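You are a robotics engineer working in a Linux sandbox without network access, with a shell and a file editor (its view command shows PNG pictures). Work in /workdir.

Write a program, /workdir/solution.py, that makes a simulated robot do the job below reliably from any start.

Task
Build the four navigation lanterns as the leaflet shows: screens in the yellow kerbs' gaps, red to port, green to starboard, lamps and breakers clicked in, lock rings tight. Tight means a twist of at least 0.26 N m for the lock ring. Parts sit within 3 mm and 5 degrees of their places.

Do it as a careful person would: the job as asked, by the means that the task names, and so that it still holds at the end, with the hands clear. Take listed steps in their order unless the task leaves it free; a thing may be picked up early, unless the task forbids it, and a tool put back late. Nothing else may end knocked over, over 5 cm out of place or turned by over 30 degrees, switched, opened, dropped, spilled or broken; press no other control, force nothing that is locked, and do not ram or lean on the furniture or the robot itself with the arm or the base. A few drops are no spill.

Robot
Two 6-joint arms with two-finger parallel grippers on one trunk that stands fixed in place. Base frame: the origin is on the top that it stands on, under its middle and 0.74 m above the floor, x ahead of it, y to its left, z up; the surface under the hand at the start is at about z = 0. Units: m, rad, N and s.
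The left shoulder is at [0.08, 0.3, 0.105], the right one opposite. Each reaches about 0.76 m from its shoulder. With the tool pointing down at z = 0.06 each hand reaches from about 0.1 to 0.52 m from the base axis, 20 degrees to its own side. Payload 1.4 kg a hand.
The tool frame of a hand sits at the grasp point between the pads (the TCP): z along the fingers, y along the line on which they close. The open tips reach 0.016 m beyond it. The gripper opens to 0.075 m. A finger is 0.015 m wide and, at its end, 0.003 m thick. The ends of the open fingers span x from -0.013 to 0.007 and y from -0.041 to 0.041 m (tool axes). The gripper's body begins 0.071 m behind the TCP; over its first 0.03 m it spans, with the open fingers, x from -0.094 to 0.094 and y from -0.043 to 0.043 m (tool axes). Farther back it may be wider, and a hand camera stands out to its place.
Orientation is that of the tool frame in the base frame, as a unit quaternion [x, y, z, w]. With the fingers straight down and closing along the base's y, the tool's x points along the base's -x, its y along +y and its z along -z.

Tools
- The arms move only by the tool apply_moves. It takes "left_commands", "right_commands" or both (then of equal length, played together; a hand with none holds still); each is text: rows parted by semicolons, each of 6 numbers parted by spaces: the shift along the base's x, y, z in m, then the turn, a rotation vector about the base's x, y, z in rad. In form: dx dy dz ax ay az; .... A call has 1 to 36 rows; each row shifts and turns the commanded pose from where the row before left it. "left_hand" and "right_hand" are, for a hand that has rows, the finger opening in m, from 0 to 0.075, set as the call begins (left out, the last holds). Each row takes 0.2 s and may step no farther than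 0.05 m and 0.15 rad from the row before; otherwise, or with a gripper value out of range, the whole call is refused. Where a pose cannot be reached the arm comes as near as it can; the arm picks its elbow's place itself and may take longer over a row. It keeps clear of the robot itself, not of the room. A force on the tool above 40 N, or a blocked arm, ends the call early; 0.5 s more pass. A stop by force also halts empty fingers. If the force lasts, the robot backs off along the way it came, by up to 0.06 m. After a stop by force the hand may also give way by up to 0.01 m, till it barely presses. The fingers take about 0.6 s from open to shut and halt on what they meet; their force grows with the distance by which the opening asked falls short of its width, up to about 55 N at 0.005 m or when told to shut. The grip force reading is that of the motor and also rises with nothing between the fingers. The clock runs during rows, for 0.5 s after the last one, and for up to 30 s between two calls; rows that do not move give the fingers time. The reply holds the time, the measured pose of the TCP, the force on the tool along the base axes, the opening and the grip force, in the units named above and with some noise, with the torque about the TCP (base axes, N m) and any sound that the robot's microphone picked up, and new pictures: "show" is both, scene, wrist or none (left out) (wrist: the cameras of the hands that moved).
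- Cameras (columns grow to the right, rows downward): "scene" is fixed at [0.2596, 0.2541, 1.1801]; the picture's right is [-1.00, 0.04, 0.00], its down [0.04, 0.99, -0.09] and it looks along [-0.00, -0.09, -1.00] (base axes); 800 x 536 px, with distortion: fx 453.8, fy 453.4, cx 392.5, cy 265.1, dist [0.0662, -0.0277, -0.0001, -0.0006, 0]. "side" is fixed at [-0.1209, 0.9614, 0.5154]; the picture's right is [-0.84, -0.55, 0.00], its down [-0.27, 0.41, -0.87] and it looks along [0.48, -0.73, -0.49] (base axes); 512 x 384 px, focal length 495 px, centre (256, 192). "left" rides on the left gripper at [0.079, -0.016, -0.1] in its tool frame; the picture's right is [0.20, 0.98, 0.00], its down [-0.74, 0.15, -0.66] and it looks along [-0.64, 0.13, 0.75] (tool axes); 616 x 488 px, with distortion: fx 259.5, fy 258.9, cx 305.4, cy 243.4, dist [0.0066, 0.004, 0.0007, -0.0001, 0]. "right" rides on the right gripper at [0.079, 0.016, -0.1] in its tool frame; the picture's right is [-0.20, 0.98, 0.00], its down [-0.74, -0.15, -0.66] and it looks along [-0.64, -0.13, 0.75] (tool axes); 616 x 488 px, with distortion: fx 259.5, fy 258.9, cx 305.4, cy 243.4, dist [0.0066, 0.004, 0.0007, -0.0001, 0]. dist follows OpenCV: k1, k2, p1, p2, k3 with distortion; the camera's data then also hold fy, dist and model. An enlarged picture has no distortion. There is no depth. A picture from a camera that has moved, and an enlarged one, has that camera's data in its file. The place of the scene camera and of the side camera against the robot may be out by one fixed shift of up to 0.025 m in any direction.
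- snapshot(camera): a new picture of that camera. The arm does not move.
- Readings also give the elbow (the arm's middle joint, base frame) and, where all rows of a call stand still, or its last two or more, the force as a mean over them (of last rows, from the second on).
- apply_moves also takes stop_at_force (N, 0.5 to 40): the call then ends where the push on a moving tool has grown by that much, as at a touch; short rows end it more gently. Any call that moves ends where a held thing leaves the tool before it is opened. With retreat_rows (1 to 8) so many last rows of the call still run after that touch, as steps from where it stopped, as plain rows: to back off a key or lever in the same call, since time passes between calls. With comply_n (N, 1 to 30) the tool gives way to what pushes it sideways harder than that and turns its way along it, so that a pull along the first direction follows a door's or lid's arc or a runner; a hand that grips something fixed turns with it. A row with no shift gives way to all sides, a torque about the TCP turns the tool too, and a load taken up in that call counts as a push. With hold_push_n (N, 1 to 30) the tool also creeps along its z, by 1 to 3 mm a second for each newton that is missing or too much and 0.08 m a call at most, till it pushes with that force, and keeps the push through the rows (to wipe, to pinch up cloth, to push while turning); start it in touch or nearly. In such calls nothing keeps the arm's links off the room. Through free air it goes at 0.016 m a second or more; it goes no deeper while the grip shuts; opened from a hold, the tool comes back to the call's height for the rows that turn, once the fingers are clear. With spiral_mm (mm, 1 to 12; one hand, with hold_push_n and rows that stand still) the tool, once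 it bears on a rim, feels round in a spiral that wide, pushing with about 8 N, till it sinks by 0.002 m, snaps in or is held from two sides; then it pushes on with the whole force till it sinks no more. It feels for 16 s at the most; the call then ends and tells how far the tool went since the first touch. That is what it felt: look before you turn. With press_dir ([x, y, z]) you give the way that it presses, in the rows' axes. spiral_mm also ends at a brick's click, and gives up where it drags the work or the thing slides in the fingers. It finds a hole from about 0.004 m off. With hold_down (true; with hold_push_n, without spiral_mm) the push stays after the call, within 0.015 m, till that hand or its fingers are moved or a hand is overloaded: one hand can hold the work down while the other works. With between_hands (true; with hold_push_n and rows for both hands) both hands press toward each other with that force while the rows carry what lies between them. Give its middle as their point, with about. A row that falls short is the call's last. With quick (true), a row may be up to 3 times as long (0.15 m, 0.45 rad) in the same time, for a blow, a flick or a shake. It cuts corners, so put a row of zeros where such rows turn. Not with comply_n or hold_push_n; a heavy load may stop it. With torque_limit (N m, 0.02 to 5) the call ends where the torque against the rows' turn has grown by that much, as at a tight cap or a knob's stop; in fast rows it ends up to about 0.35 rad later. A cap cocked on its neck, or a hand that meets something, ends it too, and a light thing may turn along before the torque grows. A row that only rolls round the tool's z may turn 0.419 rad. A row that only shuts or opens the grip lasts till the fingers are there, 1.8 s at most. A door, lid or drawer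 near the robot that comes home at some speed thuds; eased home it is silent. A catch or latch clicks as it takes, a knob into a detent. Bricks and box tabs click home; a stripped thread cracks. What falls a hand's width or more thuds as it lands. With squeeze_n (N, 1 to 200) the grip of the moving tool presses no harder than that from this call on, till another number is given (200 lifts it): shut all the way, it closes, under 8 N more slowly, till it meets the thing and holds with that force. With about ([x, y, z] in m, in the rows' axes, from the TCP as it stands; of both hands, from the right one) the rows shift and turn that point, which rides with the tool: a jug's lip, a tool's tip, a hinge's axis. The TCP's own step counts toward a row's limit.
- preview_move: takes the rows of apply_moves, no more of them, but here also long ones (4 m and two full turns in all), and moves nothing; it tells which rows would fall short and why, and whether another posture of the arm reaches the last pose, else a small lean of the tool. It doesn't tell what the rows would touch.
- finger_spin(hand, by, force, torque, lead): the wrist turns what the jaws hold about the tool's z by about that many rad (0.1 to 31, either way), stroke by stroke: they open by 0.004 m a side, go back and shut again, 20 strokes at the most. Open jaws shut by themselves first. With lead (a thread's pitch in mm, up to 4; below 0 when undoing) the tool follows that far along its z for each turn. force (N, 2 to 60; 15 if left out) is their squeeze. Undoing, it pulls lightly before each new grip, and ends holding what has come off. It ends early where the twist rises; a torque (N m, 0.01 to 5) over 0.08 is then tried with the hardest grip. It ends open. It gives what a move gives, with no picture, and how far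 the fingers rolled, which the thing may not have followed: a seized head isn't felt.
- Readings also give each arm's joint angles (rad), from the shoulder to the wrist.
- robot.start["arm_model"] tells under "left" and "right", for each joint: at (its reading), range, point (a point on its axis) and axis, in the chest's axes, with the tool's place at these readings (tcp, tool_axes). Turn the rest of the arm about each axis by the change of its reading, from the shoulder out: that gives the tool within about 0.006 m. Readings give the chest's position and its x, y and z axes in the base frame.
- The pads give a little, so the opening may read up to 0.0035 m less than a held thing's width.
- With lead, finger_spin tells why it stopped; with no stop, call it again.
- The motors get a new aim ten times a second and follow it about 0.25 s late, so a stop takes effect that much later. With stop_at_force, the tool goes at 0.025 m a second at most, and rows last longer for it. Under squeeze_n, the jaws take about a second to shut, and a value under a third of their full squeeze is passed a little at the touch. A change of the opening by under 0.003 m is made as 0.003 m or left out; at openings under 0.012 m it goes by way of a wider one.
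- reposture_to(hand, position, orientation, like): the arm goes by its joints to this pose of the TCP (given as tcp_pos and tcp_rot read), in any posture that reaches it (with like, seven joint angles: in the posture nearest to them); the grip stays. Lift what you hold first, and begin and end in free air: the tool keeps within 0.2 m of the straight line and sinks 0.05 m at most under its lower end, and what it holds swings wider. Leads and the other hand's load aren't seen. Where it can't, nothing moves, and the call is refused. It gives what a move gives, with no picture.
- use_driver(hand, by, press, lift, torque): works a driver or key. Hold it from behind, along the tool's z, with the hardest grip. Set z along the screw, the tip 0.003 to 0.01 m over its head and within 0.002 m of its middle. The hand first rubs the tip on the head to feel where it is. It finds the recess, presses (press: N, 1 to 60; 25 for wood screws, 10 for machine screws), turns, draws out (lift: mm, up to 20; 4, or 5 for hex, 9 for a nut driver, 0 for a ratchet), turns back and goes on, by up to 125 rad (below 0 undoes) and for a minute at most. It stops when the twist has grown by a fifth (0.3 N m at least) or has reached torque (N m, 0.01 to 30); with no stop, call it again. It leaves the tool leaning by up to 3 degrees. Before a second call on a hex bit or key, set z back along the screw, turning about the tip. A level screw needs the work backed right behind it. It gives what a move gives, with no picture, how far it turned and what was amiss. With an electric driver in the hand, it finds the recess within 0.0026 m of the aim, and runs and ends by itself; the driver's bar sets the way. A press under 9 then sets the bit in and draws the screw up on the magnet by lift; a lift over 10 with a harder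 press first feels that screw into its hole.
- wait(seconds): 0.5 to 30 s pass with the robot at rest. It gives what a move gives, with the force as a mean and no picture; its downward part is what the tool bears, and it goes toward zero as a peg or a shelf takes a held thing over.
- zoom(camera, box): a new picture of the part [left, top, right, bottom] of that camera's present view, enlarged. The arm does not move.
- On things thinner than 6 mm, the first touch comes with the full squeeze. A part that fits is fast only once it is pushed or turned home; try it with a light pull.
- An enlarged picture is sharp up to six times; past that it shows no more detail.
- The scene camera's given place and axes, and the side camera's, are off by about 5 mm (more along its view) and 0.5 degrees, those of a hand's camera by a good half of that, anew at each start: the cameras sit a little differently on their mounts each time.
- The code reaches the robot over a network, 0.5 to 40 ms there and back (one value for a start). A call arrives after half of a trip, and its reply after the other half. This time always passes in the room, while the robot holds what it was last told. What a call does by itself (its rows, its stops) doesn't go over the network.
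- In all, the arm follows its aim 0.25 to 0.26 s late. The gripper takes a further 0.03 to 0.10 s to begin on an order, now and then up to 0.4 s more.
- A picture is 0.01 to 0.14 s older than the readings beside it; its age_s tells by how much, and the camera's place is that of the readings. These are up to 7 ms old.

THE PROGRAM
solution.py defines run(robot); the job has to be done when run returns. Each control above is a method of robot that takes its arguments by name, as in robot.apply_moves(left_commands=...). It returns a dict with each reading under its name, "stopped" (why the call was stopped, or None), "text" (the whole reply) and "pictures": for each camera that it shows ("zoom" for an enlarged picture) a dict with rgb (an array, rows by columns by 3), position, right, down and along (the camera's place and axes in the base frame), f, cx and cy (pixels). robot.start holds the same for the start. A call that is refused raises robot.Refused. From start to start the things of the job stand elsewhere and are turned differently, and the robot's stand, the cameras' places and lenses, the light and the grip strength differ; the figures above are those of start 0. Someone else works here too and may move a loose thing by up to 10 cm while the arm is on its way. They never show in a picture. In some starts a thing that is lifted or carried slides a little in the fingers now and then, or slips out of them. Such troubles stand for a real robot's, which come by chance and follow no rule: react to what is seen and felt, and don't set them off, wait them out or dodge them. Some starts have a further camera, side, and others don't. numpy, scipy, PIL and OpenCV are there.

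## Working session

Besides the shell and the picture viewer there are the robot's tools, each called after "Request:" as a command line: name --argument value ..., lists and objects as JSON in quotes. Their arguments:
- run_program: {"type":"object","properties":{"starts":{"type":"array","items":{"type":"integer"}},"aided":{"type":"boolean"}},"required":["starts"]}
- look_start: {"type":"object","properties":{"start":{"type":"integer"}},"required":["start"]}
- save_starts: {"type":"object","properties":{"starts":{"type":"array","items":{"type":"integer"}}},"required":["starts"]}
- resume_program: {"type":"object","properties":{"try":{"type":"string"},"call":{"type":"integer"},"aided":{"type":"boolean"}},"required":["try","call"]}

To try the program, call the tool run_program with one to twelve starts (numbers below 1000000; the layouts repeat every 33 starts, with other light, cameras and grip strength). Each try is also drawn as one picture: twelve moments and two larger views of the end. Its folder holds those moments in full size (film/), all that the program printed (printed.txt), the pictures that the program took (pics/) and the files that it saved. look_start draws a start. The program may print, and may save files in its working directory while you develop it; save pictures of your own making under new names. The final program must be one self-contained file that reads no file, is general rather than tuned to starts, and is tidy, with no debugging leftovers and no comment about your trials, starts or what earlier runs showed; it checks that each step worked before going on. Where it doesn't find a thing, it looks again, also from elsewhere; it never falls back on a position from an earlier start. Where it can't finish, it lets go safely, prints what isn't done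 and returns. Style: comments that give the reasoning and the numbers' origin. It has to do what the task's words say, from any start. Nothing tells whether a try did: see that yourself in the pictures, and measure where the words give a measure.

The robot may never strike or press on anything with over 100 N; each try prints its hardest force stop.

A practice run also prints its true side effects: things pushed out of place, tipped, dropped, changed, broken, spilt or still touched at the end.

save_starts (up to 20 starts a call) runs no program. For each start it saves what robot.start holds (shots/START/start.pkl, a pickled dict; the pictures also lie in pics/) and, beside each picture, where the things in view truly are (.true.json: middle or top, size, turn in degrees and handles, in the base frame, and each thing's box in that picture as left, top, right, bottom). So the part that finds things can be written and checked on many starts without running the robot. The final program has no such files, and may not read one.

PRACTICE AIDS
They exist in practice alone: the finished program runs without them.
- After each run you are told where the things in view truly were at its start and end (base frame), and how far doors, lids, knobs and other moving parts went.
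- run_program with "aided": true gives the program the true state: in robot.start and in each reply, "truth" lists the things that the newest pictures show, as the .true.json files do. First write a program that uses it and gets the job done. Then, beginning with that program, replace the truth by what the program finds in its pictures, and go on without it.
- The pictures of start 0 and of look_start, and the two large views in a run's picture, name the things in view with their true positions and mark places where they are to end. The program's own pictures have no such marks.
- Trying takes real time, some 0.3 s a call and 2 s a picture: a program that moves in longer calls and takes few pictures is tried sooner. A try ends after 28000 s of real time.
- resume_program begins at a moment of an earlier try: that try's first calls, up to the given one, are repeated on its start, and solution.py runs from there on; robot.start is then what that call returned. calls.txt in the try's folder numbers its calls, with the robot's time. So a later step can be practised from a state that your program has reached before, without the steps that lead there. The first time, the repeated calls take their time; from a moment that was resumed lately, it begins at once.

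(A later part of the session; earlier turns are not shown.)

```bash
cd /workdir && cat src/e_plan.py
```

```text
# ------------------------------------------------------------------------------------------- ways to hold a part

def free_opening(width, spare=14 * MM):
    """The opening at which the fingers pass a part with room to spare."""
    return min(width + spare, FULLY_OPEN)


def grip_table(rows):
    """Grips as an array of records, from rows of pinch, height (mm), lean (degrees), spare opening (mm) and doubt.

    A pinch is a frame on the part's underside, its y along the line on which the fingers close, a width and a doubt.
    The tool may lean about that line by any angle: over a standing part it leans little, over a lying one by about
    a right angle. Half of that serves both, and so stands a lying part up. The doubt adds to a grip's cost.
    """
    return np.rec.array([(raised(frame, height * MM) @ turn(1, -lean * DEG) @ DOWN @ shift(*-PAD), width,
                          free_opening(width, spare * MM), doubt + more)
                         for (frame, width, doubt), height, lean, spare, more in rows],
                        dtype=[('pose', float, (4, 4)), ('width', float), ('opening', float), ('doubt', float)])


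def pinch(width, heading=0.0, doubt=0.0):
    return turn(2, heading * DEG), width * MM, doubt


class Kind:
    """A kind of part: its shape, the turns that leave it looking the same, how it can rest and how it is held."""

    LEANS = (0, 6, 14, 24, 35, 45, 52, 65, 78, 90, 105, 120, 135, 155, 180, -8, -20, -33, -40, -45, -50, -60, -75, -90,
             -105, -120, -135, -155)

    def __init__(self, name, shape, pinches, heights, symmetries, rests, squeeze, stands=(), odd=()):
        """`heights` (mm): where the pads go when the hand comes from the part's top, side and bottom."""
        self.name, self.shape, self.symmetries, self.rests, self.squeeze = name, shape, symmetries, rests, squeeze
        self.round, self.stands = len(symmetries) > 2, list(stands)
        self.grips = grip_table((one, np.interp(abs(lean), [0, 45, 90, 135, 180], heights), lean, 14, 0)
                                for one, lean in itertools.product(pinches, self.LEANS))
        # Less sure grips, for a part that is hemmed in or far off: near its ends, or with the fingers barely open.
        top = shape.height / MM - 5
        self.odd_grips = grip_table([*odd, *((one, height, lean, spare, 11 / spare) for one, height, lean, spare in
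                                             itertools.product(pinches, np.linspace(min(heights) - 2, top, 4),
                                                               range(-180, 180, 5), (14, 7)))])


def resting(shape, T):
    """A shape turned by T, with its middle over the origin and its lowest point on the bench."""
    x, y, _ = carry(T, shape.middle)
    return shift(-x, -y, -carry(T, shape.hull)[:, 2].min()) @ T


SPINS = turn(2, np.arange(0, 360, 15) * DEG)
ON_SIDE, ON_HEAD = turn(1, np.pi / 2), turn(1, np.pi)


def screen_kind(name, shape):
    """A screen is held across its outside wherever both touching lines fit on the pads, or else by its wall's top."""
    tube, pinches, by_wall = shape.solids[0], [], []
    for frame in turn(2, np.arange(0, 360, 12) * DEG):
        along, across = frame[:3, :2].T
        sides = heading_of(np.array([-across, across]))
        first, second = carry(turn(2, np.clip(sides, -tube.half, tube.half)), [tube.outer, 0, 0])
        skew = abs((second - first) @ along)
        if skew < 5 * MM:  # the more skew they are, the sooner a pad slides off the wall's end
            pinches.append((shift(*(first + second) / 2) @ frame, (second - first) @ across, skew / (4 * MM)))
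        for side in sides[np.abs(sides) < tube.half - 30 * DEG]:
            middle = shift(*carry(turn(2, side), [tube.inner, 0, 0])) @ frame  # a flat finger bridges the wall's curve
            by_wall += [((middle @ shift(0.07 * MM * lean), 7 * MM, 2), 31, lean, 13, 0) for lean in range(-55, 56, 5)]
    return Kind(name, shape, pinches, (24, 24, 18, 12, 12), np.array([np.eye(4), shift(z=shape.height) @ turn(0, np.pi)]),
                [resting(shape, T) for T in (np.eye(4), ON_SIDE, inv(ON_SIDE))], 15, odd=by_wall)


LAMPS = Kind('lamp', LAMP, [pinch(18)], (28, 33, 27, 22, 22), SPINS,
             [resting(LAMP, T) for T in (ON_SIDE, np.eye(4), ON_HEAD)], 30,
             odd=[((turn(0, side * np.pi / 2), LAMP.height, 0), 21, lean, spare, 7 / spare)  # end to end
                  for side, lean, spare in itertools.product((-1, 1), (0, 5, 10), (14, 7))])
SCREENS = [screen_kind('wide screen', WIDE_SCREEN), screen_kind('narrow screen', NARROW_SCREEN),
           screen_kind('medium screen', MEDIUM_SCREEN)]
# A lens on its side rests on its flange and its top rim, 3.8 degrees from level.
LENSES = Kind('lens', LENS, [pinch(42)], (32, 35, 27, 18, 18), SPINS,
              [resting(LENS, T) for T in (np.eye(4), turn(1, 93.8 * DEG), ON_HEAD)], 20)
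RINGS = Kind('lock ring', RING, [pinch(58)], (7, 8, 7, 7, 7), SPINS,
             [resting(RING, T) for T in (np.eye(4), ON_SIDE, ON_HEAD)], 25)
BREAKERS = Kind('breaker', BREAKER, [pinch(20), pinch(8, 90, 0.2)], (24, 26, 22, 18, 18), SPINS[::12],
                [resting(BREAKER, T) for T in (ON_SIDE, turn(0, np.pi / 2), ON_HEAD)], 40, stands=[shift(z=5.4 * MM)])


class Part:
    def __init__(self, kind, colour, pose, score=1.0):
        self.kind, self.shape, self.colour, self.pose = kind, kind.shape, colour, pose
        self.score = score  # how sure the sighting of it was, up to 1
        self.built = False

    def middle(self):
        return carry(self.pose, self.shape.middle)

    def __str__(self):
        return f'{self.colour} {self.kind.name}'.strip()


class Hold:
    """A part in the fingers: its pose in the tool's frame, and the opening that the grip showed."""

    def __init__(self, part, pose, width):
        self.part, self.shape, self.pose, self.width = part, part.shape, pose, width


# ---------------------------------------------------------------------------------------------------- clearance

class Prism:
    """An obstacle: a box in its own frame, with its outline widened all round by a radius."""

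    def __init__(self, pose, half_x, half_y, radius, bottom, top):
        self.pose, self.inverse = pose, inv(pose)
        self.half, self.radius = np.array([half_x, half_y, (top - bottom) / 2]), radius
        self.middle = np.array([0.0, 0.0, (top + bottom) / 2])

    def distance(self, P):
        beyond = np.abs(P @ self.inverse[:3, :3].T + (self.inverse[:3, 3] - self.middle)) - self.half
        aside = np.maximum(beyond[..., :2], 0)
        aside = np.hypot(aside[..., 0], aside[..., 1]) + np.minimum(beyond[..., :2].max(axis=-1), 0) - self.radius
        above = beyond[..., 2]
        return np.hypot(np.maximum(aside, 0), np.maximum(above, 0)) + np.minimum(np.maximum(aside, above), 0)


def post(x, y, radius, top):
    return Prism(shift(x, y), 0, 0, radius, -0.05, top)


def prism_round(shape, pose):
    """The obstacle that a part makes."""
    half = np.ptp(shape.hull, axis=0) / 2
    radius = 0 if shape is BREAKER else half[:2].min()
    return Prism(pose @ shift(*shape.middle[:2]), half[0] - radius, half[1] - radius, radius, 0, shape.height)


def clearance(centres, radii, obstacles):
    """The least gap between some obstacles and each set of balls; beyond 3 cm it isn't worked out."""
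    gap = np.full(len(centres), 0.03)
    if len(centres):
        anchor = centres[0]
        spread = np.linalg.norm(centres - anchor, axis=-1).max(axis=0) + radii
        for obstacle in obstacles:
            near = obstacle.distance(anchor) < spread + 0.03
            if near.any():
                gap = np.minimum(gap, (obstacle.distance(centres[:, near]) - radii[near]).min(axis=1))
    return gap


def rod(a, b, radius):
    """The obstacle that a link between two points makes."""
    along = unit(b - a)
    pose = shift(*a) @ turn(2, heading_of(along)) @ turn(1, np.arccos(along[2]))
    return Prism(pose, 0, 0, radius, -radius, np.linalg.norm(b - a) + radius)


def body_balls(arm, q, tools, openings):
    """Centres and radii of balls that outline an arm in some postures; the last eight are its two long links."""
    hand = HAND_BALLS[arm.side]
    centres = carry(tools, hand[:, :3]) + (tools[:, None, :3, 1] * hand[:, 4:] * np.reshape(openings, (-1, 1, 1)))
    joints = carry(arm.stand(), link_points(q))
    links = [joints[:, k] + share * (joints[:, k + 1] - joints[:, k]) for k in (0, 1) for share in (0.25, 0.5, 0.75, 1)]
    return np.concatenate([centres, np.stack(links, axis=1)], axis=1), np.r_[hand[:, 3], [0.045] * len(links)]


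MAST = np.array([(0, 0, 0), (-0.18, 0, 0.56)])  # it leans back from between the arms; sizes from pictures


def trunk_of(arm):
    return shift(*(arm.stand()[:3, 3] + arm.other.stand()[:3, 3]) / 2 - [FOOT[arm.side][0], 0, 0])


def robot_stand(arm):
    """The mast with its foot, and the arms' foot plates."""
    trunk = trunk_of(arm)
    return [rod(*carry(trunk, MAST), 0.025), post(*trunk[:2, 3], 0.055, 0.08),
            *(Prism(one.stand(), 0.036, 0.1, 0, -0.05, 0.02) for one in (arm, arm.other))]


def robot_gap(arm, centres, radii):
    """The gap, up to 6 cm, from an arm's balls to the stand, the parked arm and its own shoulder.

    The robot keeps clear of itself by its own model, and refuses rows at which this gap is under 5 to 25 mm.
    """
    other, radii = arm.other, radii + 0.03
    joints = [other.stand()[:3, 3], *carry(other.stand(), link_points(other.parked)), other.tool_at(other.parked)[:3, 3]]
    gap = clearance(centres, radii, robot_stand(arm) + [rod(a, b, 0.055) for a, b in zip(joints, joints[1:])])
    return 0.03 + np.minimum(gap, clearance(centres[:, :-8], radii[:-8], [post(*arm.stand()[:2, 3], 0.04, 0.14)]))


# ------------------------------------------------------------------------------------------------------ planning

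def grip_costs(arm, tools, openings, rise, obstacles, on_bar, lenient=False):
    """How awkward some tool poses are for an arm that has to rise straight from them; inf where it can't.

    A plan keeps margins; `lenient` lets a grip that has come out a little different use them up.
    """
    lean, cost = np.pi - lean_of(tools), np.full(tools.shape[:-2], np.inf)
    fit = (lean < ((51 if on_bar else 75) + 8 * lenient) * DEG) & (np.abs(tools[..., 2, 1]) < 0.28 + 0.1 * lenient)
    q, q_over = arm.joints_for(tools[fit]), arm.joints_for(raised(tools[fit], rise))
    slack = np.minimum(slack_of(q), slack_of(q_over))
    reached = slack > (0.1 if lenient else 1.2) * DEG
    fit[fit] = reached
    tools, openings = tools[fit], np.broadcast_to(openings, fit.shape)[fit]
    centres, radii = body_balls(arm, q[reached], tools, openings)
    above = centres[..., 2] - radii
    tips, rest = above[:, :16].min(axis=1), above[:, 16:].min(axis=1)  # only the fingers' ends may skim the bench
    gap = np.minimum(clearance(centres, radii, obstacles), np.minimum(rest, 3 * tips))
    own_gap = np.minimum(robot_gap(arm, centres, radii),
                         robot_gap(arm, *body_balls(arm, q_over[reached], raised(tools, rise), FULLY_OPEN)))
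    failures = sum((np.linalg.norm(tools[:, :3, 3] - T[:3, 3], axis=1) < 0.02)
                   & ((tools[:, :3, :3] * T[:3, :3]).sum(axis=(1, 2)) > 1 + 2 * np.cos(22 * DEG)) for T in arm.shunned)
    # Each term is about 1 where it begins to matter: a 45 degree lean, a 5 mm gap, 3 degrees from a limit.
    # At a seat a lean matters more: a part that is held from the side tips in the fingers when it meets a rim.
    leaning = (lean[fit] / (45 * DEG)) ** 2 + on_bar * ((lean[fit] / (26 * DEG)) ** 2 + (lean[fit] / (28 * DEG)) ** 6)
    cost[fit] = np.where((gap > (-3 if lenient else 2.5) * MM) & (own_gap > 0),
                         leaning + (5 * MM / np.maximum(gap, MM / 2)) ** 2
                         + (3 * DEG / slack[reached]) ** 2 + np.maximum(4 - own_gap / 0.01, 0) ** 2 + 20 * failures
                         + 8 * np.abs(tools[:, 2, 1]) + 0.1 * q[reached, 5] ** 2, np.inf)
    return cost


class Place:
    """A pose for a part, the height to which it is lifted straight from there, and how the arms can hold it so."""

    def __init__(self, pose, rise, on_bar=False):
        self.pose, self.rise, self.on_bar = pose, rise, on_bar
        self.grips = self.costs = self.tools = None  # for each arm and grip: the cost, and the best of the alike tool poses

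    def rate(self, kind, grips, arms, obstacles):
        tools = (self.pose @ kind.symmetries)[None] @ grips.pose[:, None]
        costs = np.array([grip_costs(arm, tools, grips.opening[:, None], self.rise, obstacles, self.on_bar) for arm in arms])
        self.grips, self.tools = grips, tools[np.arange(len(tools)), costs.argmin(axis=-1)]
        self.costs = costs.min(axis=-1) + (4 if self.on_bar else 1) * grips.doubt
        return self


class Transfer:
    """The best way to take a part from one place to another in one grip."""

    EFFORT, PER_METRE = 6.0, 4.0  # of one more grip and of carrying, in the units of a grip's cost

    def __init__(self, start, end):
        costs = start.costs + end.costs
        self.arm, _ = best = np.unravel_index(costs.argmin(), costs.shape)
        self.start, self.end, self.grip = start, end, start.grips[best[1]]
        self.takes = start.tools[best]  # the tool's pose
        if DEBUG: self.puts = end.tools[best]
        self.cost = costs.min() + self.EFFORT + self.PER_METRE * np.linalg.norm(end.pose[:3, 3] - start.pose[:3, 3])


def cost_of(route):
    return sum(transfer.cost for transfer in route)


def cheapest_route(start, goal, relays):
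    """The transfers that bring a part to its goal, by way of up to three relay places."""
    best = {place: [Transfer(start, place)] for place in [goal] + relays}
    for _ in range(3):
        reached = [place for place in relays if np.isfinite(cost_of(best[place]))]
        if reached:
            so_far = np.array([cost_of(best[place]) + place.costs.ravel() for place in reached])
            spots = np.array([place.pose[:3, 3] for place in reached])
            for place in [goal] + relays:
                carrying = Transfer.PER_METRE * np.linalg.norm(spots - place.pose[:3, 3], axis=1)
                via = reached[((so_far + place.costs.ravel()).min(axis=1) + carrying).argmin()]
                best[place] = min(best[place], best[via] + [Transfer(via, place)], key=cost_of)
    return best[goal]


def lifted_joints(q, height, most_out=1.0):
    """A posture with the wrist raised and perhaps drawn in; the hand swings outward where the wrist demands it."""
    wrist = link_points(q)[3]
    for swing, inward in itertools.product(np.arange(0, 1.6, 0.05), np.arange(0, 0.12, 0.02)):
        out = np.clip(np.hypot(wrist[0], wrist[1]) - inward, min(0.2, np.hypot(wrist[0], wrist[1])), most_out)
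        lifted = np.r_[q[0], arm_plane_joints(out, wrist[2] + height, pitch_of(q) - swing), q[4:]]
        if slack_of(lifted) > min(slack_of(q), 2 * DEG) - 1e-6:
            return lifted
    return q


def path_gap(arm, postures, obstacles):
    """The least gap along a path, less what its ends already lack; 12 mm or more counts as free."""
    q = joint_path(postures, 0.04)
    tools = arm.tool_at(q)
    centres, radii = body_balls(arm, q, tools, arm.held.width if arm.held else arm.opening)
    if arm.held:
        load = carry(tools @ arm.held.pose, arm.held.shape.hull[::2])
        centres, radii = np.concatenate([load, centres], axis=1), np.r_[np.zeros(load.shape[1]), radii]
    gap = np.concatenate([np.minimum(clearance(some, radii, obstacles), robot_gap(arm, some, radii) - 0.01)
                          for some in np.array_split(centres, 6) if len(some)])
    gap = np.minimum(gap, (centres[..., 2] - radii).min(axis=1))
    way = np.r_[0, np.linalg.norm(np.diff(centres, axis=0), axis=-1).max(axis=1).cumsum()]
    allowed = np.minimum(gap[0] - MM + 0.1 * way, gap[-1] - MM + 0.1 * (way[-1] - way))
    return (gap + np.maximum(12 * MM - allowed, 0)).min()


def paths_to(arm, goal):
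    """Ways to a posture, low ones first, so that a slip falls least; the last ones draw the hand well in."""
    start = arm.joints()
    yield [start, goal]
    for most_out, height in itertools.product((1.0, 0.28, 0.18), (0.02, 0.04, 0.07, 0.11, 0.16)):
        (up, down), inner = ([lifted_joints(q, height, out) for q in (start, goal)] for out in (1.0, most_out))
        if most_out < 1:
            yield [start, up, *inner, down, goal]
        yield [start, *inner, goal]
    for height, lead in itertools.product((0.04, 0.1), (0, 1)):
        up, down = lifted_joints(start, height), lifted_joints(goal, height)
        yield [start, up, np.r_[up[0], down[1:]] if lead else np.r_[down[0], up[1:]], down, goal]
        yield [start, up, *[np.r_[q[0], FOLDED] for q in (up, down)][lead:], down, goal]


def free_path(arm, goal, obstacles, beyond=()):
    """Postures that lead to `goal` clear of everything. The robot also has to allow the postures `beyond` it."""
    tight = []
    for path in paths_to(arm, goal):
        gap = path_gap(arm, path, obstacles)
        if gap >= 12 * MM and arm.may_swing([*path[1:], *beyond]):
            return path[1:]
        if 5 * MM < gap < 12 * MM:
            tight.append((gap, path[1:]))
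    for _, path in sorted(tight, key=lambda one: -one[0]):
        if arm.may_swing([*path, *beyond]):
            return path
    raise NoWay(f'the {arm.side} arm has no free way there')
```

```bash
cd /workdir && sed -n 1,75p src/b_vision.py
```

```text
# -------------------------------------------------------------------------------------------------- wire models

def segment(a, b, spacing):
    a, b = np.array(a, float), np.array(b, float)
    count = max(2, int(np.linalg.norm(b - a) / spacing))
    share = (np.arange(count)[:, None] + 1) / (count + 1)
    return a + (b - a) * share, np.tile(unit(b - a), (count, 1))


def arc(radius, z, spacing, first=0.0, last=2 * np.pi):
    count = max(3, int(radius * (last - first) / spacing))
    a = first + (last - first) * (np.arange(count) + 0.5) / count
    return np.c_[radius * np.cos(a), radius * np.sin(a), np.full(count, z)], np.c_[-np.sin(a), np.cos(a), 0 * a]


def rectangle(x0, x1, y0, y1, z, spacing):
    corners = [(x0, y0, z), (x1, y0, z), (x1, y1, z), (x0, y1, z)]
    return joined([segment(corners[i], corners[(i + 1) % 4], spacing) for i in range(4)])


def joined(edges):
    return tuple(np.concatenate(column) for column in zip(*edges))


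class Tube:
    """A tube round the z axis (sizes in mm), or the piece of one within `half` degrees of the x axis."""

    def __init__(self, inner, outer, bottom, top, half=180.0, rims='bt'):
        self.inner, self.outer, self.bottom, self.top = inner * MM, outer * MM, bottom * MM, top * MM
        self.half, self.rims = half * DEG, rims

    def contains(self, P, margin):
        r = np.hypot(P[..., 0], P[..., 1])
        inside = (r < self.outer + margin) & (P[..., 2] > self.bottom - margin) & (P[..., 2] < self.top + margin)
        if self.inner:
            inside &= r > self.inner - margin
        if self.half < np.pi:
            inside &= np.abs(np.arctan2(P[..., 1], P[..., 0])) < self.half + margin / self.outer
        return inside

    def edges(self, eye, spacing):
        radii = [self.outer, self.inner] if self.inner else [self.outer]
        heights = [z for z, rim in ((self.bottom, 'b'), (self.top, 't')) if rim in self.rims]
        found = [arc(r, z, spacing, -self.half, self.half) for r in radii for z in heights]
        uprights = []
        if np.hypot(eye[0], eye[1]) > self.outer:
            spread = np.arccos(self.outer / np.hypot(eye[0], eye[1]))
            uprights = [(self.outer, a) for a in wrap(heading_of(eye) + np.array([-spread, spread]))
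                        if abs(a) <= self.half]
        if self.half < np.pi:
            uprights += list(itertools.product(radii, (-self.half, self.half)))
            for a, z in itertools.product((-self.half, self.half), heights):
                found.append(segment(*[(r * np.cos(a), r * np.sin(a), z) for r in radii], spacing))
        for r, a in uprights:
            found.append(segment(*[(r * np.cos(a), r * np.sin(a), z) for z in (self.bottom, self.top)], spacing))
        return found

    def hull(self):
        return np.vstack([arc(self.outer, z, self.outer / 3, -self.half, self.half)[0]
                          for z in (self.bottom, self.top)])

    def pieces(self):
        """Convex pieces that make up the solid, each given by its corners."""
        if not self.inner:
            return self.hull()[None]
        cuts = np.linspace(-self.half, self.half, 2 + int(self.half / (12 * DEG)))
        return np.array([[(r * np.cos(a), r * np.sin(a), z) for a in pair for r in (self.inner, self.outer)
                          for z in (self.bottom, self.top)] for pair in zip(cuts, cuts[1:])])


class Block:
    """A box centred on the z axis, its edges rounded off (sizes in mm)."""

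    def __init__(self, depth, width, bottom, top, rounding=0.0):
```

```bash
cd /workdir && cat src/f_bench.py src/g_survey.py
```

```text
# ---------------------------------------------------------------------------------------------------- the bench

BAR = Bar()
# The bar is screwed to the middle of a 0.85 by 1.4 m top with a wall at its far edge. In the bar's frame:
WALL_X, SIDE_Y = 0.42, 0.75  # other furniture may stand right beside the top
IN_USE = (-0.41, 0.38, -0.68, 0.68)
CELL = 4 * MM  # of the grid that is laid over this part of it
TABS, TABS_X = Block(30, 410, 0, 3), -25 * MM  # the steel tabs at the board's ends
BOARD_CORNERS = np.array(list(itertools.product(BOARD[:2], BOARD[2:], (0, BOARD_TOP))))


def level_grid(frame, x0, x1, y0, y1, pitch):
    x, y = np.meshgrid(np.arange(x0, x1, pitch), np.arange(y0, y1, pitch), indexing='ij')
    return carry(frame, np.stack([x, y, 0 * x], axis=-1))


def rough_bars(view):
    """Likely poses of the bar ahead of the robot, by its red-brown board round the pale lanterns and labels."""
    pitch, reach, margins = 4 * MM, 0.36, np.array([-0.11, 0.06, -0.21, 0.21])
    board = level_grid(shift(z=BOARD_TOP), *margins, pitch)
    bare = ((board[..., 0] > -0.068) & (board[..., 0] < BOARD[1]) & (np.abs(board[..., 1]) < BOARD[3])
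            & ~BAR.contains(board, 3 * MM))
    found = []
    for frame in shift(0.38) @ turn(2, np.arange(-60, 61, 3) * DEG):
        pixels = view.project(level_grid(raised(frame, BOARD_TOP), *margins + reach * np.array([-1, 1, -1, 1]), pitch))
        red, green, _ = np.moveaxis(np.log(view.sample(pixels) + 5), -1, 0)
        shown = view.shows(pixels)
        # The board's red exceeds its green by 0.3 to 0.7 (log) more than that of the bench does, or 0.15 in glare.
        brown = np.clip((red - green - np.percentile((red - green)[shown], 35) - 0.05) / 0.15, 0, 1) * shown
        scores = cv2.matchTemplate(brown.astype(np.float32), np.where(bare, 1, -0.7).astype(np.float32), cv2.TM_CCORR)
        for _ in range(3):
            _, score, _, (j, i) = cv2.minMaxLoc(scores)
            cv2.circle(scores, (j, i), 20, -1e6, -1)
            found.append((score, frame @ shift(i * pitch - reach, j * pitch - reach)))
    chosen = []
    for _, pose in sorted(found, key=lambda one: -one[0]):
        if all(np.linalg.norm(pose[:3, 3] - other[:3, 3]) > 0.04 for other in chosen):
            chosen.append(pose)
    return chosen[:8]


def fit_bar_from_above(view, rough):
    return fit_pose([view], BAR, rough, rough, [8 * MM, 8 * MM, 25 * MM, 0.05 * DEG, 0.05 * DEG, 2 * DEG],
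                    np.array([12, 8, 5, 3, 2, 1, 1]) * MM)


class Clutter:
    """An obstacle: the marked cells of the bench's grid, up to one height."""

    def __init__(self, bar, marked, top):
        self.inverse, self.top = inv(bar @ shift(IN_USE[0], IN_USE[2])), top
        self.away = np.minimum(cv2.distanceTransform((~marked).view(np.uint8), cv2.DIST_L2, 5) * CELL, 1)

    def distance(self, P):
        at = np.round(carry(self.inverse, P)[..., :2] / CELL).astype(int)
        i, j = np.moveaxis(np.clip(at, 0, np.array(self.away.shape) - 1), -1, 0)
        return np.hypot(self.away[i, j], np.maximum(P[..., 2] - self.top, 0))


class Bench:
    """What is known of the bench: the bar's pose, the parts, and everything else that is in the way."""

    def __init__(self):
        self.bar = None
        self.parts, self.fixtures, self.clutter = [], [], []
        self.unseen = None  # a Clutter of the cells that no picture has shown

    def on_bar(self, station, x=0.0, z=0.0):
        return self.bar @ shift(x, STATION_Y[station], z)

    def loose(self, kind=None, colour=None):
        return [part for part in self.parts if not part.built and kind in (None, part.kind)
                and colour in (None, part.colour)]

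    def forget(self, part):
        self.parts = [other for other in self.parts if other is not part]

    def obstacles(self, without=None):
        x0, x1, _, y1 = BOARD
        found = [Prism(self.bar @ shift((x0 + x1) / 2), (x1 - x0) / 2, y1, 0, -0.05, BOARD_TOP),
                 Prism(self.bar @ shift(TABS_X), TABS.x, TABS.y, 0, -0.05, TABS.top)]
        for station in range(4):
            found += [Prism(self.on_bar(station), 0, 0, radius * MM, 0, top)
                      for radius, top in ((30, FOOT_TOP), (24.5, NECK_TOP), (17, COLLAR_TOP))]
            found.append(Prism(self.on_bar(station, HOLDER_X), 9 * MM, 15 * MM, 0, 0, HOLDER_TOP))
        return found + self.fixtures + self.clutter + [prism_round(part.shape, part.pose) for part in self.parts
                                                       if part is not without]

    def hides(self, P, without=None):
        """Whether points lie in the bar or in a part that stands on it."""
        inside = BAR.contains(carry(inv(self.bar), P), -0.4 * MM)
        for part in self.parts:
            if part.built and part is not without:
                inside |= part.shape.contains(carry(inv(part.pose), P), 0)
        return inside

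    def free_spots(self, part, arm):
        """Spots on the bench where a part may be set down for a new grip, the roomiest and handiest first."""
        x, y = np.meshgrid(np.arange(-0.27, 0.24, 0.015), np.arange(-0.58, 0.58, 0.015))
        spots = carry(self.bar, np.c_[x.ravel(), y.ravel(), np.full(x.size, 5 * MM)])
        ranges = np.array([np.linalg.norm(spots - foot, axis=1) for foot in FOOT.values()])
        room = np.min([obstacle.distance(spots) for obstacle in self.obstacles(part) + [self.unseen]]
                      + [obstacle.distance(spots) - 0.04 for obstacle in robot_stand(arm)], axis=0) - part.shape.radius
        # The arms are most nimble about 0.28 m from their feet; a spot that both reach is worth more.
        merit = (np.minimum(room, 0.06) - 0.15 * np.abs(ranges - 0.28).min(axis=0)
                 + 0.02 * np.clip((0.52 - ranges.max(axis=0)) / 0.1, 0, 1))
        merit[(room < 15 * MM) | (spots[:, 0] < 0.05) | (ranges.min(axis=0) > 0.5)] = -np.inf
        chosen = []
        while len(chosen) < 24 and np.isfinite(merit.max()):
            chosen.append(spots[merit.argmax()])
            merit[np.linalg.norm(spots - chosen[-1], axis=1) < 0.06] = -np.inf
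        return [shift(x, y) for x, y, _ in chosen]

    def swing(self, arm, q, beyond=(), **options):
        """Takes an arm to a posture by a free way."""
        arm.swing(free_path(arm, q, self.obstacles(), beyond), **options)

    def try_swing(self, arm, q):
        try:
            if joint_distance(arm.joints(), q) > 0.1:
                self.swing(arm, q)
            return True
        except Trouble:
            return False

    def has_room(self, arm, q):
        q = np.atleast_2d(q)
        return clearance(*body_balls(arm, q, arm.tool_at(q), FULLY_OPEN), self.obstacles()) > 0.015

    def cover_built(self, view):
        for part in self.parts:
            if part.built:
                view.cover(carry(part.pose, part.shape.hull))

    def search_bar(self, view):
        """Finds the bar in a picture from an arm that is not yet calibrated, and so up to 30 mm and 8 degrees off."""
        eye, fits = view.pose, []
        for roll in np.array([0, -3, 3, -6, 6]) * DEG:
            start = eye @ turn(2, roll) @ inv(eye) @ self.bar
            for pixels in likely_shifts(view, BAR, start, 0.28 * view.focal[0], 3):
                pan, tilt = np.arctan(pixels / view.focal)
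                T = eye @ turn(1, pan) @ turn(0, -tilt) @ inv(eye) @ start
                fits.append(self.fit_bar(view, T, 30 * MM, (12, 8, 5, 3, 2)))
        fit = max(fits, key=lambda fit: fit.support * fit.count ** 0.25)
        return self.fit_bar(view, fit.pose, 30 * MM, (8, 5, 5, 3, 3, 2, 1, 1))

    def fit_bar(self, view, start, doubt, reaches):
        return fit_pose([view], BAR, start, view.tool, [doubt / 2] * 3 + [doubt / 0.4] * 3, np.array(reaches) * MM,
                        expected=self.bar)

    def sight_bar(self, arm):
        """Takes a picture and corrects the arm's pose by the bar, if enough of that is in view."""
        view = arm.look()
        arm.cover_hand(view)
        self.cover_built(view)
        fit = self.fit_bar(view, self.bar, 4 * MM, (3, 2, 1, 1))
        if fit.support < 0.8:
            fit = max(fit, self.fit_bar(view, self.bar, 4 * MM, (8, 5, 3, 2, 1, 1)), key=lambda fit: fit.support)
        if DEBUG: note('sight', view, BAR, fit, self.bar, keep=fit.support < 0.7)
        if fit.support > 0.55 and fit.count > 60:
            arm.take_sighting(view, self.bar @ inv(fit.pose) @ view.pose)

    def viewpoints(self, arm):
        """Postures from which the hand sees the bar well from a safe height, the most different ones first."""
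        q = np.random.default_rng(0).uniform([-1.6, -0.9, 0.6, -0.3, -0.7, -1.6], [1.6, 1.1, 2.5, 1.45, 0.7, 1.6],
                                             (20000, 6))
        tools = arm.tool_at(q)
        lanterns = np.array([self.on_bar(k, HOLDER_X / 2, FOOT_TOP)[:3, 3] for k in range(4)])
        seen = carry(inv(tools @ arm.camera_in_tool()), lanterns)
        well = ((np.abs(seen[..., :2]) < seen[..., 2:] * [0.8, 0.55]).all(axis=-1)
                & (np.linalg.norm(seen, axis=-1) < 0.4)).sum(axis=1)
        range_ = np.linalg.norm(seen, axis=-1).min(axis=1)
        fit = ((well >= 2) & (tools[:, 2, 3] > 0.11) & (tools[:, 2, 3] < 0.2) & (lean_of(tools) > 130 * DEG)
               & (slack_of(q) > 5 * DEG))
        centres, radii = body_balls(arm, q[fit], tools[fit], FULLY_OPEN)
        fit[fit] = np.minimum(clearance(centres, radii + 0.02, self.obstacles()), robot_gap(arm, centres, radii) - 0.02) > 0.025
        fit &= range_ < np.percentile(range_[fit], 20) + 0.06
        q, chosen = q[fit], [np.argmin(range_[fit] - 0.03 * well[fit])]
        for _ in range(13):
            chosen.append(np.linalg.norm(q[:, None] - q[chosen], axis=-1).min(axis=1).argmax())
        return q[chosen]

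    def calibrate(self, arm):
        """Fits the arm's model to eight views of the bar."""
        tips_found = False
        for q in self.viewpoints(arm):
            if len(arm.sightings) == 8 or not self.try_swing(arm, q):
                continue
            tips_found = tips_found or arm.find_fingertips([arm.look(OpenFingertips().points)])
            view = arm.look()
            arm.cover_hand(view)
            fit = self.search_bar(view) if len(arm.sightings) < 3 else self.fit_bar(view, self.bar, 10 * MM, (8, 5, 3, 2, 1, 1))
            if DEBUG: note('calib', view, BAR, fit, self.bar, keep=fit.support < 0.7, more=tips_found)
            if tips_found and fit.support > 0.72 and fit.count > 200:
                arm.learn(view, self.bar @ inv(fit.pose) @ view.pose)
        if len(arm.sightings) < 4:
            raise Trouble(f'the {arm.side} arm could not be calibrated on the bar')


# -------------------------------------------------------------------------------------------------- the survey

# Each sort of part: its kind, its colour and how many there are.
SORTS = [(LAMPS, 'white', 4), (SCREENS[0], 'black', 2), (SCREENS[1], 'blue', 1), (SCREENS[2], 'grey', 1),
         (LENSES, 'red', 1), (LENSES, 'clear', 2), (LENSES, 'green', 1), (RINGS, 'black', 4),
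         (BREAKERS, 'purple', 2), (BREAKERS, 'red', 1), (BREAKERS, 'orange', 1)]


def colour_maps(view, bench):
    """Which pixels show which colour; `bench` marks those that mostly show the bare bench.

    Colours are log ratios to the bench's colour round about, which cancels exposure and colour cast. The bench is
    beige, so white, grey and black things are all bluer than it (by 0.1 to 0.2), while its shadows are yellower.
    The other limits lie midway between the measured colours of the parts, the wooden holders and the bench.
    """
    red, green, blue = np.moveaxis(np.log(view.smooth(0.8) + 8), -1, 0)
    tones = np.stack([(red + green + blue) / 3, red - green, blue - (red + green) / 2], axis=-1)
    few, bench = tones[::8, ::8], bench[::8, ::8]
    usual = np.median(few[bench], axis=0)
    bare = (bench & (np.abs(few - usual) < [0.3, 0.08, 0.15]).all(axis=-1)).astype(np.float32)[..., None]
    blurred = lambda values: np.atleast_3d(cv2.GaussianBlur(values, (0, 0), len(few) / 25))
    tones -= cv2.resize(usual + blurred((few - usual) * bare) / (blurred(bare) + 0.01), tuple(view.size))
    light, red, blue = np.moveaxis(tones, -1, 0)
    plain = (np.abs(red + 0.05) < 0.17) & (blue < 0.4)
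    neutral = plain & (blue > 0.06)
    dark = neutral & (light < -0.25) | plain & (light < -0.7) & (blue > 0.03 + 0.15 * (light + 0.7))
    yellow = (blue < -0.22) & (red < -0.45 * blue) & (light > -0.6)
    white = neutral | yellow | (light > 0.15) & (red < 0.08)
    maps = {'black': dark, 'grey': (neutral | dark) & (light < 0.3), 'clear': neutral & (light > -0.3),
            'white': cv2.morphologyEx(white.view(np.uint8), cv2.MORPH_CLOSE, np.ones((3, 3))) > 0,
            'blue': (blue > 0.35) & (red < -0.1) & (red > -blue), 'green': (red < -0.3) & (blue < -0.7 * red),
            'red': (red > 0.45) & (blue > -0.8 * red), 'purple': (red > 0.1) & (blue > 0.15),
            'orange': (red > 0.2) & (blue < -0.42) & (blue < -1.3 * red)}
    maps['any'] = np.any(list(maps.values()), axis=0)
    return {**maps, 'yellow': yellow, 'wooden': (red > 0.09) & (blue < -0.14) & (light > -0.7),
            'facing up': plain & (blue > 0.11), 'light': light}


def silhouette(view, solids, T, corner, size):
    """The pixels that some solids fill in a window of the picture."""
    mask = np.zeros(size[::-1], np.uint8)
    for solid in solids:
        pieces = solid.pieces()
        for piece in view.project(carry(T, pieces.reshape(-1, 3))).reshape(len(pieces), -1, 2):
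            cv2.fillConvexPoly(mask, cv2.convexHull(np.round((piece - corner) * 8).astype(np.int32)), 1, shift=3)
    return mask


def match_blob(view, maps, kind, colour, box, level):
    """Lays a resting part over a blob of its colour. Gives the pixels gained, the share that is filled, the pose."""
    centre = np.round(box[:2] + box[2:] / 2).astype(int)
    spot = view.on_level(centre, level + 0.012)
    scale = view.scale_at(spot)
    half = int(scale * (np.linalg.norm(kind.shape.hull - kind.shape.middle, axis=1).max() + 6 * MM))
    size = (np.maximum(box[2:] + 0.01 * scale - half, 0.016 * scale) + 2 * half).astype(int)
    corner = centre - size // 2
    window = lambda picture: cv2.warpAffine(picture.view(np.uint8), np.c_[np.eye(2), -corner], tuple(size),
                                            flags=cv2.INTER_NEAREST).astype(np.float32)
    shown = window(1 - view.covered)
    found, yellow = window(maps[colour]) * shown, window(maps['yellow']) * shown
    overlap = lambda picture, mask: cv2.matchTemplate(picture, mask.astype(np.float32), cv2.TM_CCORR)
    band = np.ones((2 * int(2 * MM * scale) + 1,) * 2, np.uint8)
    best = 0.0, 0.0, None
    for rank, rest in enumerate(kind.stands + kind.rests):
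        for spin in SPINS[:1] if kind.round and abs(rest[2, 2]) > 0.9 else SPINS:
            T = shift(*spot[:2], level) @ spin @ rest
            middle = carry(T, kind.shape.middle)
            frame = view.project(middle) - half, (2 * half + 1,) * 2
            inside = silhouette(view, kind.shape.solids, T, *frame)
            filled, seen = overlap(found, 1.5 * inside - 0.5 * cv2.dilate(inside, band)), overlap(shown, inside)
            if kind is LAMPS:  # the yellow diodes, a fifth of the body's face, tell the body from the cap
                body = silhouette(view, LAMP.solids[1:2], T, *frame)
                filled *= np.clip(overlap(yellow, 2.0 * body - inside) / (0.2 * body.sum()), 0.1, 1)
            # Of two like readings the usual rest wins, and one that is in sight.
            gain = (filled - 0.7 * (seen - filled) - 0.1 * (inside.sum() - seen)) * (0.9 if rank else 1)
            _, top, _, at = cv2.minMaxLoc(gain)
            if top > best[0]:
                best = (top, filled[at[::-1]] / inside.sum() * (0.85 if rank else 1),
                        shift(*view.on_level(corner + at + half, middle[2]) - middle) @ T)
    return best


def blobs_in(mask):
    """Numbers the connected patches of a mask, less its specks and cracks; also gives their boxes and areas."""
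    mask = cv2.morphologyEx(mask.view(np.uint8), cv2.MORPH_OPEN, np.ones((2, 2)))
    return cv2.connectedComponentsWithStats(cv2.morphologyEx(mask, cv2.MORPH_CLOSE, np.ones((5, 5))))[1:3]


def overlapping(part, other):
    """Whether one part's middle lies in or next to the other: then both are readings of one thing."""
    return any(prism_round(a.shape, a.pose).distance(b.middle()) < 6 * MM for a, b in ((part, other), (other, part)))


def those_apart(parts):
    kept = []
    for part in parts:
        if not any(overlapping(part, other) for other in kept):
            kept.append(part)
    return kept


def parts_in(view, maps, level=0.0):
    """The parts that rest on a level in the uncovered places of a view."""
    found = []
    for kind, colour, _ in SORTS:
        least = max(0.1 * np.prod(np.sort(np.ptp(kind.shape.hull, axis=0))[:2]), 6e-5)
        for stats in blobs_in(maps[colour] & (view.covered == 0))[1][1:]:
            scale = view.scale_at(view.on_level(stats[:2] + stats[2:4] / 2))
            if stats[4] < least * scale ** 2 or stats[2:4].max() > 0.16 * scale:
                continue
            gain, score, pose = match_blob(view, maps, kind, colour, stats[:4], level)
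            if score > 0.4:
                part = Part(kind, colour, pose, score)
                part.pixels = silhouette(view, part.shape.solids, pose, 0, view.size).view(bool).nonzero()
                # Black and grey screens are much alike in shape, but their lit faces differ clearly.
                lit = np.percentile(np.r_[maps['light'][part.pixels][maps['facing up'][part.pixels]], -1], 75)
                if kind not in SCREENS or colour == 'blue' or (lit > -0.35) == (colour == 'grey'):
                    found.append((gain, part))
    found = those_apart(part for _, part in sorted(found, key=lambda one: -one[0]))
    # Pieces of a bigger thing, such as a roll of tape, can look like parts. Parts fill 0.8 of their blob or more.
    blobs, stats = blobs_in(maps['any'] & (view.covered == 0))
    outlines = np.zeros_like(view.covered)
    for part in found:  # with their hollows, where the shaded bench takes on their colour
        cv2.fillConvexPoly(outlines, cv2.convexHull(np.int32(part.pixels[::-1]).T.copy()), 1)
    filled = np.bincount(blobs[outlines > 0], minlength=len(stats))
    for part in found:
        share = (filled / stats[:, 4])[np.bincount(blobs[part.pixels], minlength=2)[1:].argmax() + 1]
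        part.score *= min(share / 0.8, 1) ** 2
    return [part for part in found if part.score > 0.42]


def has_gone(view, maps, part):
    """Whether a view shows the place of a part, but not its colour there."""
    inside = silhouette(view, part.shape.solids, part.pose, 0, view.size).view(bool)
    shown = inside & (view.covered == 0)
    return shown.sum() > max(0.4 * inside.sum(), 12) and maps[part.colour][shown].mean() < 0.3


# The leaflet is an A3 card that leans back on a stand behind the bar.
LEAFLET, LEAFLET_LEAN = Block(2, 420, 0, 310), 28 * DEG


def find_leaflet(view, pale, bar):
    """The pose at which the leaflet covers most of the pale pixels, and its lower part few others.

    Its upper part may be behind the wall.
    """
    pale = cv2.morphologyEx(pale.view(np.uint8), cv2.MORPH_CLOSE, np.ones((9, 9))).view(bool)
    merits = ((LEAFLET, np.where(pale, 1, -0.5) * (view.covered == 0)),
              (Block(2, 420, 0, 80), -1.0 * (~pale & (view.covered == 0))))

    def pose(x):
        return bar @ shift(x[0], x[1]) @ turn(2, 3 * x[2]) @ turn(1, LEAFLET_LEAN)

    def covers(x):
        return sum(merit[silhouette(view, [piece], pose(x), 0, view.size) > 0].sum() for piece, merit in merits)

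    x = np.array(max(itertools.product(np.arange(0.06, 0.3, 0.04), np.arange(-0.12, 0.13, 0.04), [0]), key=covers))
    for stride in np.array([20, 20, 10, 10, 10, 5, 5, 5, 2, 2, 2]) * MM:
        x = max(x + stride * np.array(list(itertools.product((0, -1, 1), repeat=3))), key=covers)
    return pose(x)


def widened(mask, by):
    """A mask of the bench's grid grown by a distance."""
    return cv2.distanceTransform((~mask).view(np.uint8), cv2.DIST_L2, 3) * CELL <= by


class Survey:
    """The overview: finds the bar, the leaflet, the parts and whatever else stands on the bench."""

    SURE = 0.55  # the score of a part that is in full view; those of half hidden ones and of other things are lower
    HOLDER_HEIGHT, OTHER_HEIGHT = 18 * MM, 55 * MM  # of the wooden holders; and more than any part's

    def __init__(self, rig, bench, arms):
        self.rig, self.bench, self.arms = rig, bench, arms
        self.correction = np.eye(4)
        self.whole = self.leaflet = self.cells = self.seen = self.wooden = self.strange = None

    def picture(self, box=None):
        view = self.rig.picture('scene', box)
        view.pose = self.correction @ view.pose
        return view

    def find_bar(self):
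        """Finds the bar and the leaflet. The bar's size in the picture tells how high over the bench the camera is."""
        whole = self.whole = self.picture()
        fits = [fit_bar_from_above(whole, rough) for rough in rough_bars(whole)]
        fits.sort(key=lambda fit: -fit.support * fit.count)
        # A fit that is one lantern off is almost as good in the whole view, but not in an enlarged one.
        fit = max((fit_bar_from_above(self.picture(zoom_box(whole, carry(fit.pose, BOARD_CORNERS), 6)), fit.pose)
                   for fit in fits[:2]), key=lambda fit: fit.support)
        if DEBUG: print('bar', s6(six_of(fit.pose)), round(fit.support, 2))
        lower = shift(z=-fit.pose[2, 3])
        self.correction, self.bench.bar, whole.pose = (lower @ T for T in (self.correction, fit.pose, whole.pose))
        self.leaflet = None
        self.cover_known(whole)
        near_side = self.area_in(whole, (IN_USE[0], BOARD[1], *IN_USE[2:])) & (whole.covered == 0)
        self.leaflet = find_leaflet(whole, colour_maps(whole, near_side)['clear'], self.bench.bar)
        self.cells = level_grid(self.bench.bar, *IN_USE, CELL)
        self.seen, self.wooden, self.strange = np.zeros((3, *self.cells.shape[:2]), bool)
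        self.bench.fixtures = [Prism(self.bench.bar @ shift(WALL_X + 0.5), 0.5, 1.5, 0, -1, 2),
                               *(Prism(self.bench.bar @ shift(y=side * (SIDE_Y + 0.5)), 1.5, 0.5, 0, -1, 2) for side in (-1, 1)),
                               Prism(self.leaflet @ shift(0.1), 0.104, LEAFLET.y + 5 * MM, 0, -0.01, LEAFLET.top + 0.01)]
        self.bench.clutter = [Clutter(self.bench.bar, ~self.seen, self.OTHER_HEIGHT)]
        return fit.support

    def cover_known(self, view):
        """Covers the robot, the bar with all that is built on it, and the leaflet."""
        for arm in self.arms:
            if arm.side != view.camera:
                arm.cover_body(view, arm.joints())
        for points, radius in (([(0, 0, 0.02)], 0.07), (MAST, 0.04), ([(-0.14, 0, 0.65)], 0.09)):
            view.cover_balls(carry(trunk_of(self.arms[0]), points), radius)  # the mast's foot, the mast and the head on it
        view.cover_balls(carry(self.bench.bar, BOARD_CORNERS), 3 * MM)
        view.cover_balls(carry(self.bench.bar @ shift(TABS_X), TABS.hull()), 3 * MM)
        for station in range(4):
            view.cover(carry(self.bench.on_bar(station), BAR.lantern.hull))
        self.bench.cover_built(view)
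        if self.leaflet is not None:
            view.cover_balls(carry(self.leaflet, LEAFLET.hull()), 6 * MM)

    def area_in(self, view, limits):
        """The pixels that show a rectangle of the bench, given in the bar's frame."""
        pixels = np.stack(np.meshgrid(*(np.arange(1.5, length, 4) for length in view.size)), axis=-1)
        x, y, _ = np.moveaxis(carry(inv(self.bench.bar), view.on_level(pixels)), -1, 0)
        inside = (x > limits[0]) & (x < limits[1]) & (y > limits[2]) & (y < limits[3])
        return cv2.resize(inside.view(np.uint8), tuple(view.size), interpolation=cv2.INTER_NEAREST).view(bool)

    def open_bench(self, view):
        """Covers all but the open bench; gives the cells that the view then shows."""
        self.cover_known(view)
        view.covered[~self.area_in(view, IN_USE)] = 1
        return view.shows(view.project(self.cells))

    def sharp_scene(self, wanted):
        """The scene camera's view of some cells, pieced together from enlarged pictures at 1.2 pixels a mm."""
        whole = self.picture()
        power = int(np.clip(np.ceil(1200 / whole.scale_at(self.bench.bar[:3, 3])), 2, 4))
        view, shown = whole.enlarged(power), self.open_bench(whole)
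        wanted = widened(wanted & ~widened(~shown, 0.01), 0.04) & shown
        sharp = np.zeros(view.covered.shape, bool)
        for tile in np.unique((whole.project(self.cells[wanted]) / whole.size * power).astype(int), axis=0):
            size = whole.size / power * 1.04
            corner = np.clip((tile + 0.5) * whole.size / power - size / 2, 0, whole.size - size)
            sharp |= view.paste(self.picture(np.r_[corner, corner + size]))
        view.covered[~sharp] = 1
        return view

    def take_in(self, view):
        """Brings the parts and the clutter up to date with a view; gives the cells that it shows."""
        shown, bench = self.open_bench(view), self.bench
        if shown.sum() < 100:
            return np.zeros_like(shown)
        maps = colour_maps(view, view.covered == 0)
        loose, known = parts_in(view, maps), bench.loose()
        if view.camera == 'scene':
            known = [part for part in known if not has_gone(view, maps, part)]
        else:  # beyond 0.25 m a hand's slanting view is the less sure, and only adds to what is known
            for part in loose:
                if np.linalg.norm(part.middle() - view.pose[:3, 3]) > 0.25:
                    part.score = min(part.score, self.SURE + 0.01)
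        loose += known
        loose = those_apart(sorted(loose, key=lambda part: -part.score))
        bench.parts = [part for part in bench.parts if part.built]
        for kind, colour, count in SORTS:
            count -= sum((part.kind, part.colour) == (kind, colour) for part in bench.parts)
            bench.parts += [part for part in loose if (part.kind, part.colour) == (kind, colour)][:count]
        if DEBUG: survey_note(self, view, maps)
        low = np.clip(view.project(self.cells + 0.012 * UP).round(), 0, view.size - 1).astype(int)[..., ::-1]
        low = tuple(np.moveaxis(low, -1, 0))
        in_view = shown & (view.covered[low] == 0)
        self.seen |= in_view
        self.wooden[in_view] = (maps['wooden'] & ~maps['red'])[low][in_view]
        for part in bench.loose():
            view.cover_balls(carry(part.pose, part.shape.hull), 6 * MM)
        self.strange[in_view] = (maps['any'] & (view.covered == 0))[low][in_view]
        solid = lambda marked: cv2.morphologyEx(cv2.morphologyEx(marked.view(np.uint8), cv2.MORPH_CLOSE, np.ones((2, 2))),
                                                cv2.MORPH_OPEN, np.ones((3, 3))).view(bool)
        bench.clutter = [Clutter(bench.bar, solid(self.wooden), self.HOLDER_HEIGHT),
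                         Clutter(bench.bar, solid(self.strange), self.OTHER_HEIGHT)]
        bench.unseen = Clutter(bench.bar, ~self.seen, self.OTHER_HEIGHT)
        return shown

    def sure_parts(self):
        return (sum(part.score > self.SURE or part.built for part in self.bench.parts)
                + sum(arm.held is not None for arm in self.arms))

    def stand_aside(self, arm, worth):
        """Takes an arm to the posture in which it hides the least of some cells' worth from the scene camera."""
        pixels = self.whole.project(self.cells)

        def hidden(q):
            self.whole.covered[:] = 0
            arm.cover_body(self.whole, q)
            return worth[~self.whole.shows(pixels)].sum()

        postures = np.array([arm.turned_out(angle, posture) for angle in np.arange(-0.8, 2.5, 0.4)
                             for posture in (FOLDED, UNFOLDED)])
        for q in sorted(postures[self.bench.has_room(arm, postures)], key=hidden)[:4]:
            if self.bench.try_swing(arm, q):
                return

    def search(self, count):
        """Looks over the bench, with the arms here and there and at last with their own cameras, for `count` parts."""
        worth = np.ones(self.seen.shape)
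        for _ in range(5):
            for arm in self.arms:
                self.stand_aside(arm, worth)
            shown = self.take_in(self.sharp_scene(worth > 0))
            worth *= np.where(shown, 0.1, 1) * widened(~shown, 0.035)  # a part at the edge may have been cut off
            if self.sure_parts() >= count:
                return
        for arm in self.arms:
            self.bench.try_swing(arm.other, arm.other.parked)
            q = inverse(shift(0.19, 0, 0.13) @ DOWN)
            for q[0] in np.arange(-2.4, 2.5, 0.6):
                if self.sure_parts() < count and self.bench.has_room(arm, q) and self.bench.try_swing(arm, q):
                    self.look_with(arm)

    def look_with(self, arm):
        view = arm.look()
        arm.cover_hand(view)
        far = np.linalg.norm(view.on_level(view.pixels()) - view.pose[:3, 3], axis=-1) > 0.45
        view.covered[far] = 1  # farther off than this, a breaker is under ten pixels wide
        self.take_in(view)

    def check(self):
        """Searches again if a part that should be in view is not: someone may have moved it."""
        view = self.picture()
        self.open_bench(view)
        maps = colour_maps(view, view.covered == 0)
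        gone = [part for part in self.bench.loose() if has_gone(view, maps, part)]
        if DEBUG and gone: print('gone:', *[(str(p), p.middle()) for p in gone])
        if gone:
            self.search(self.sure_parts())
```

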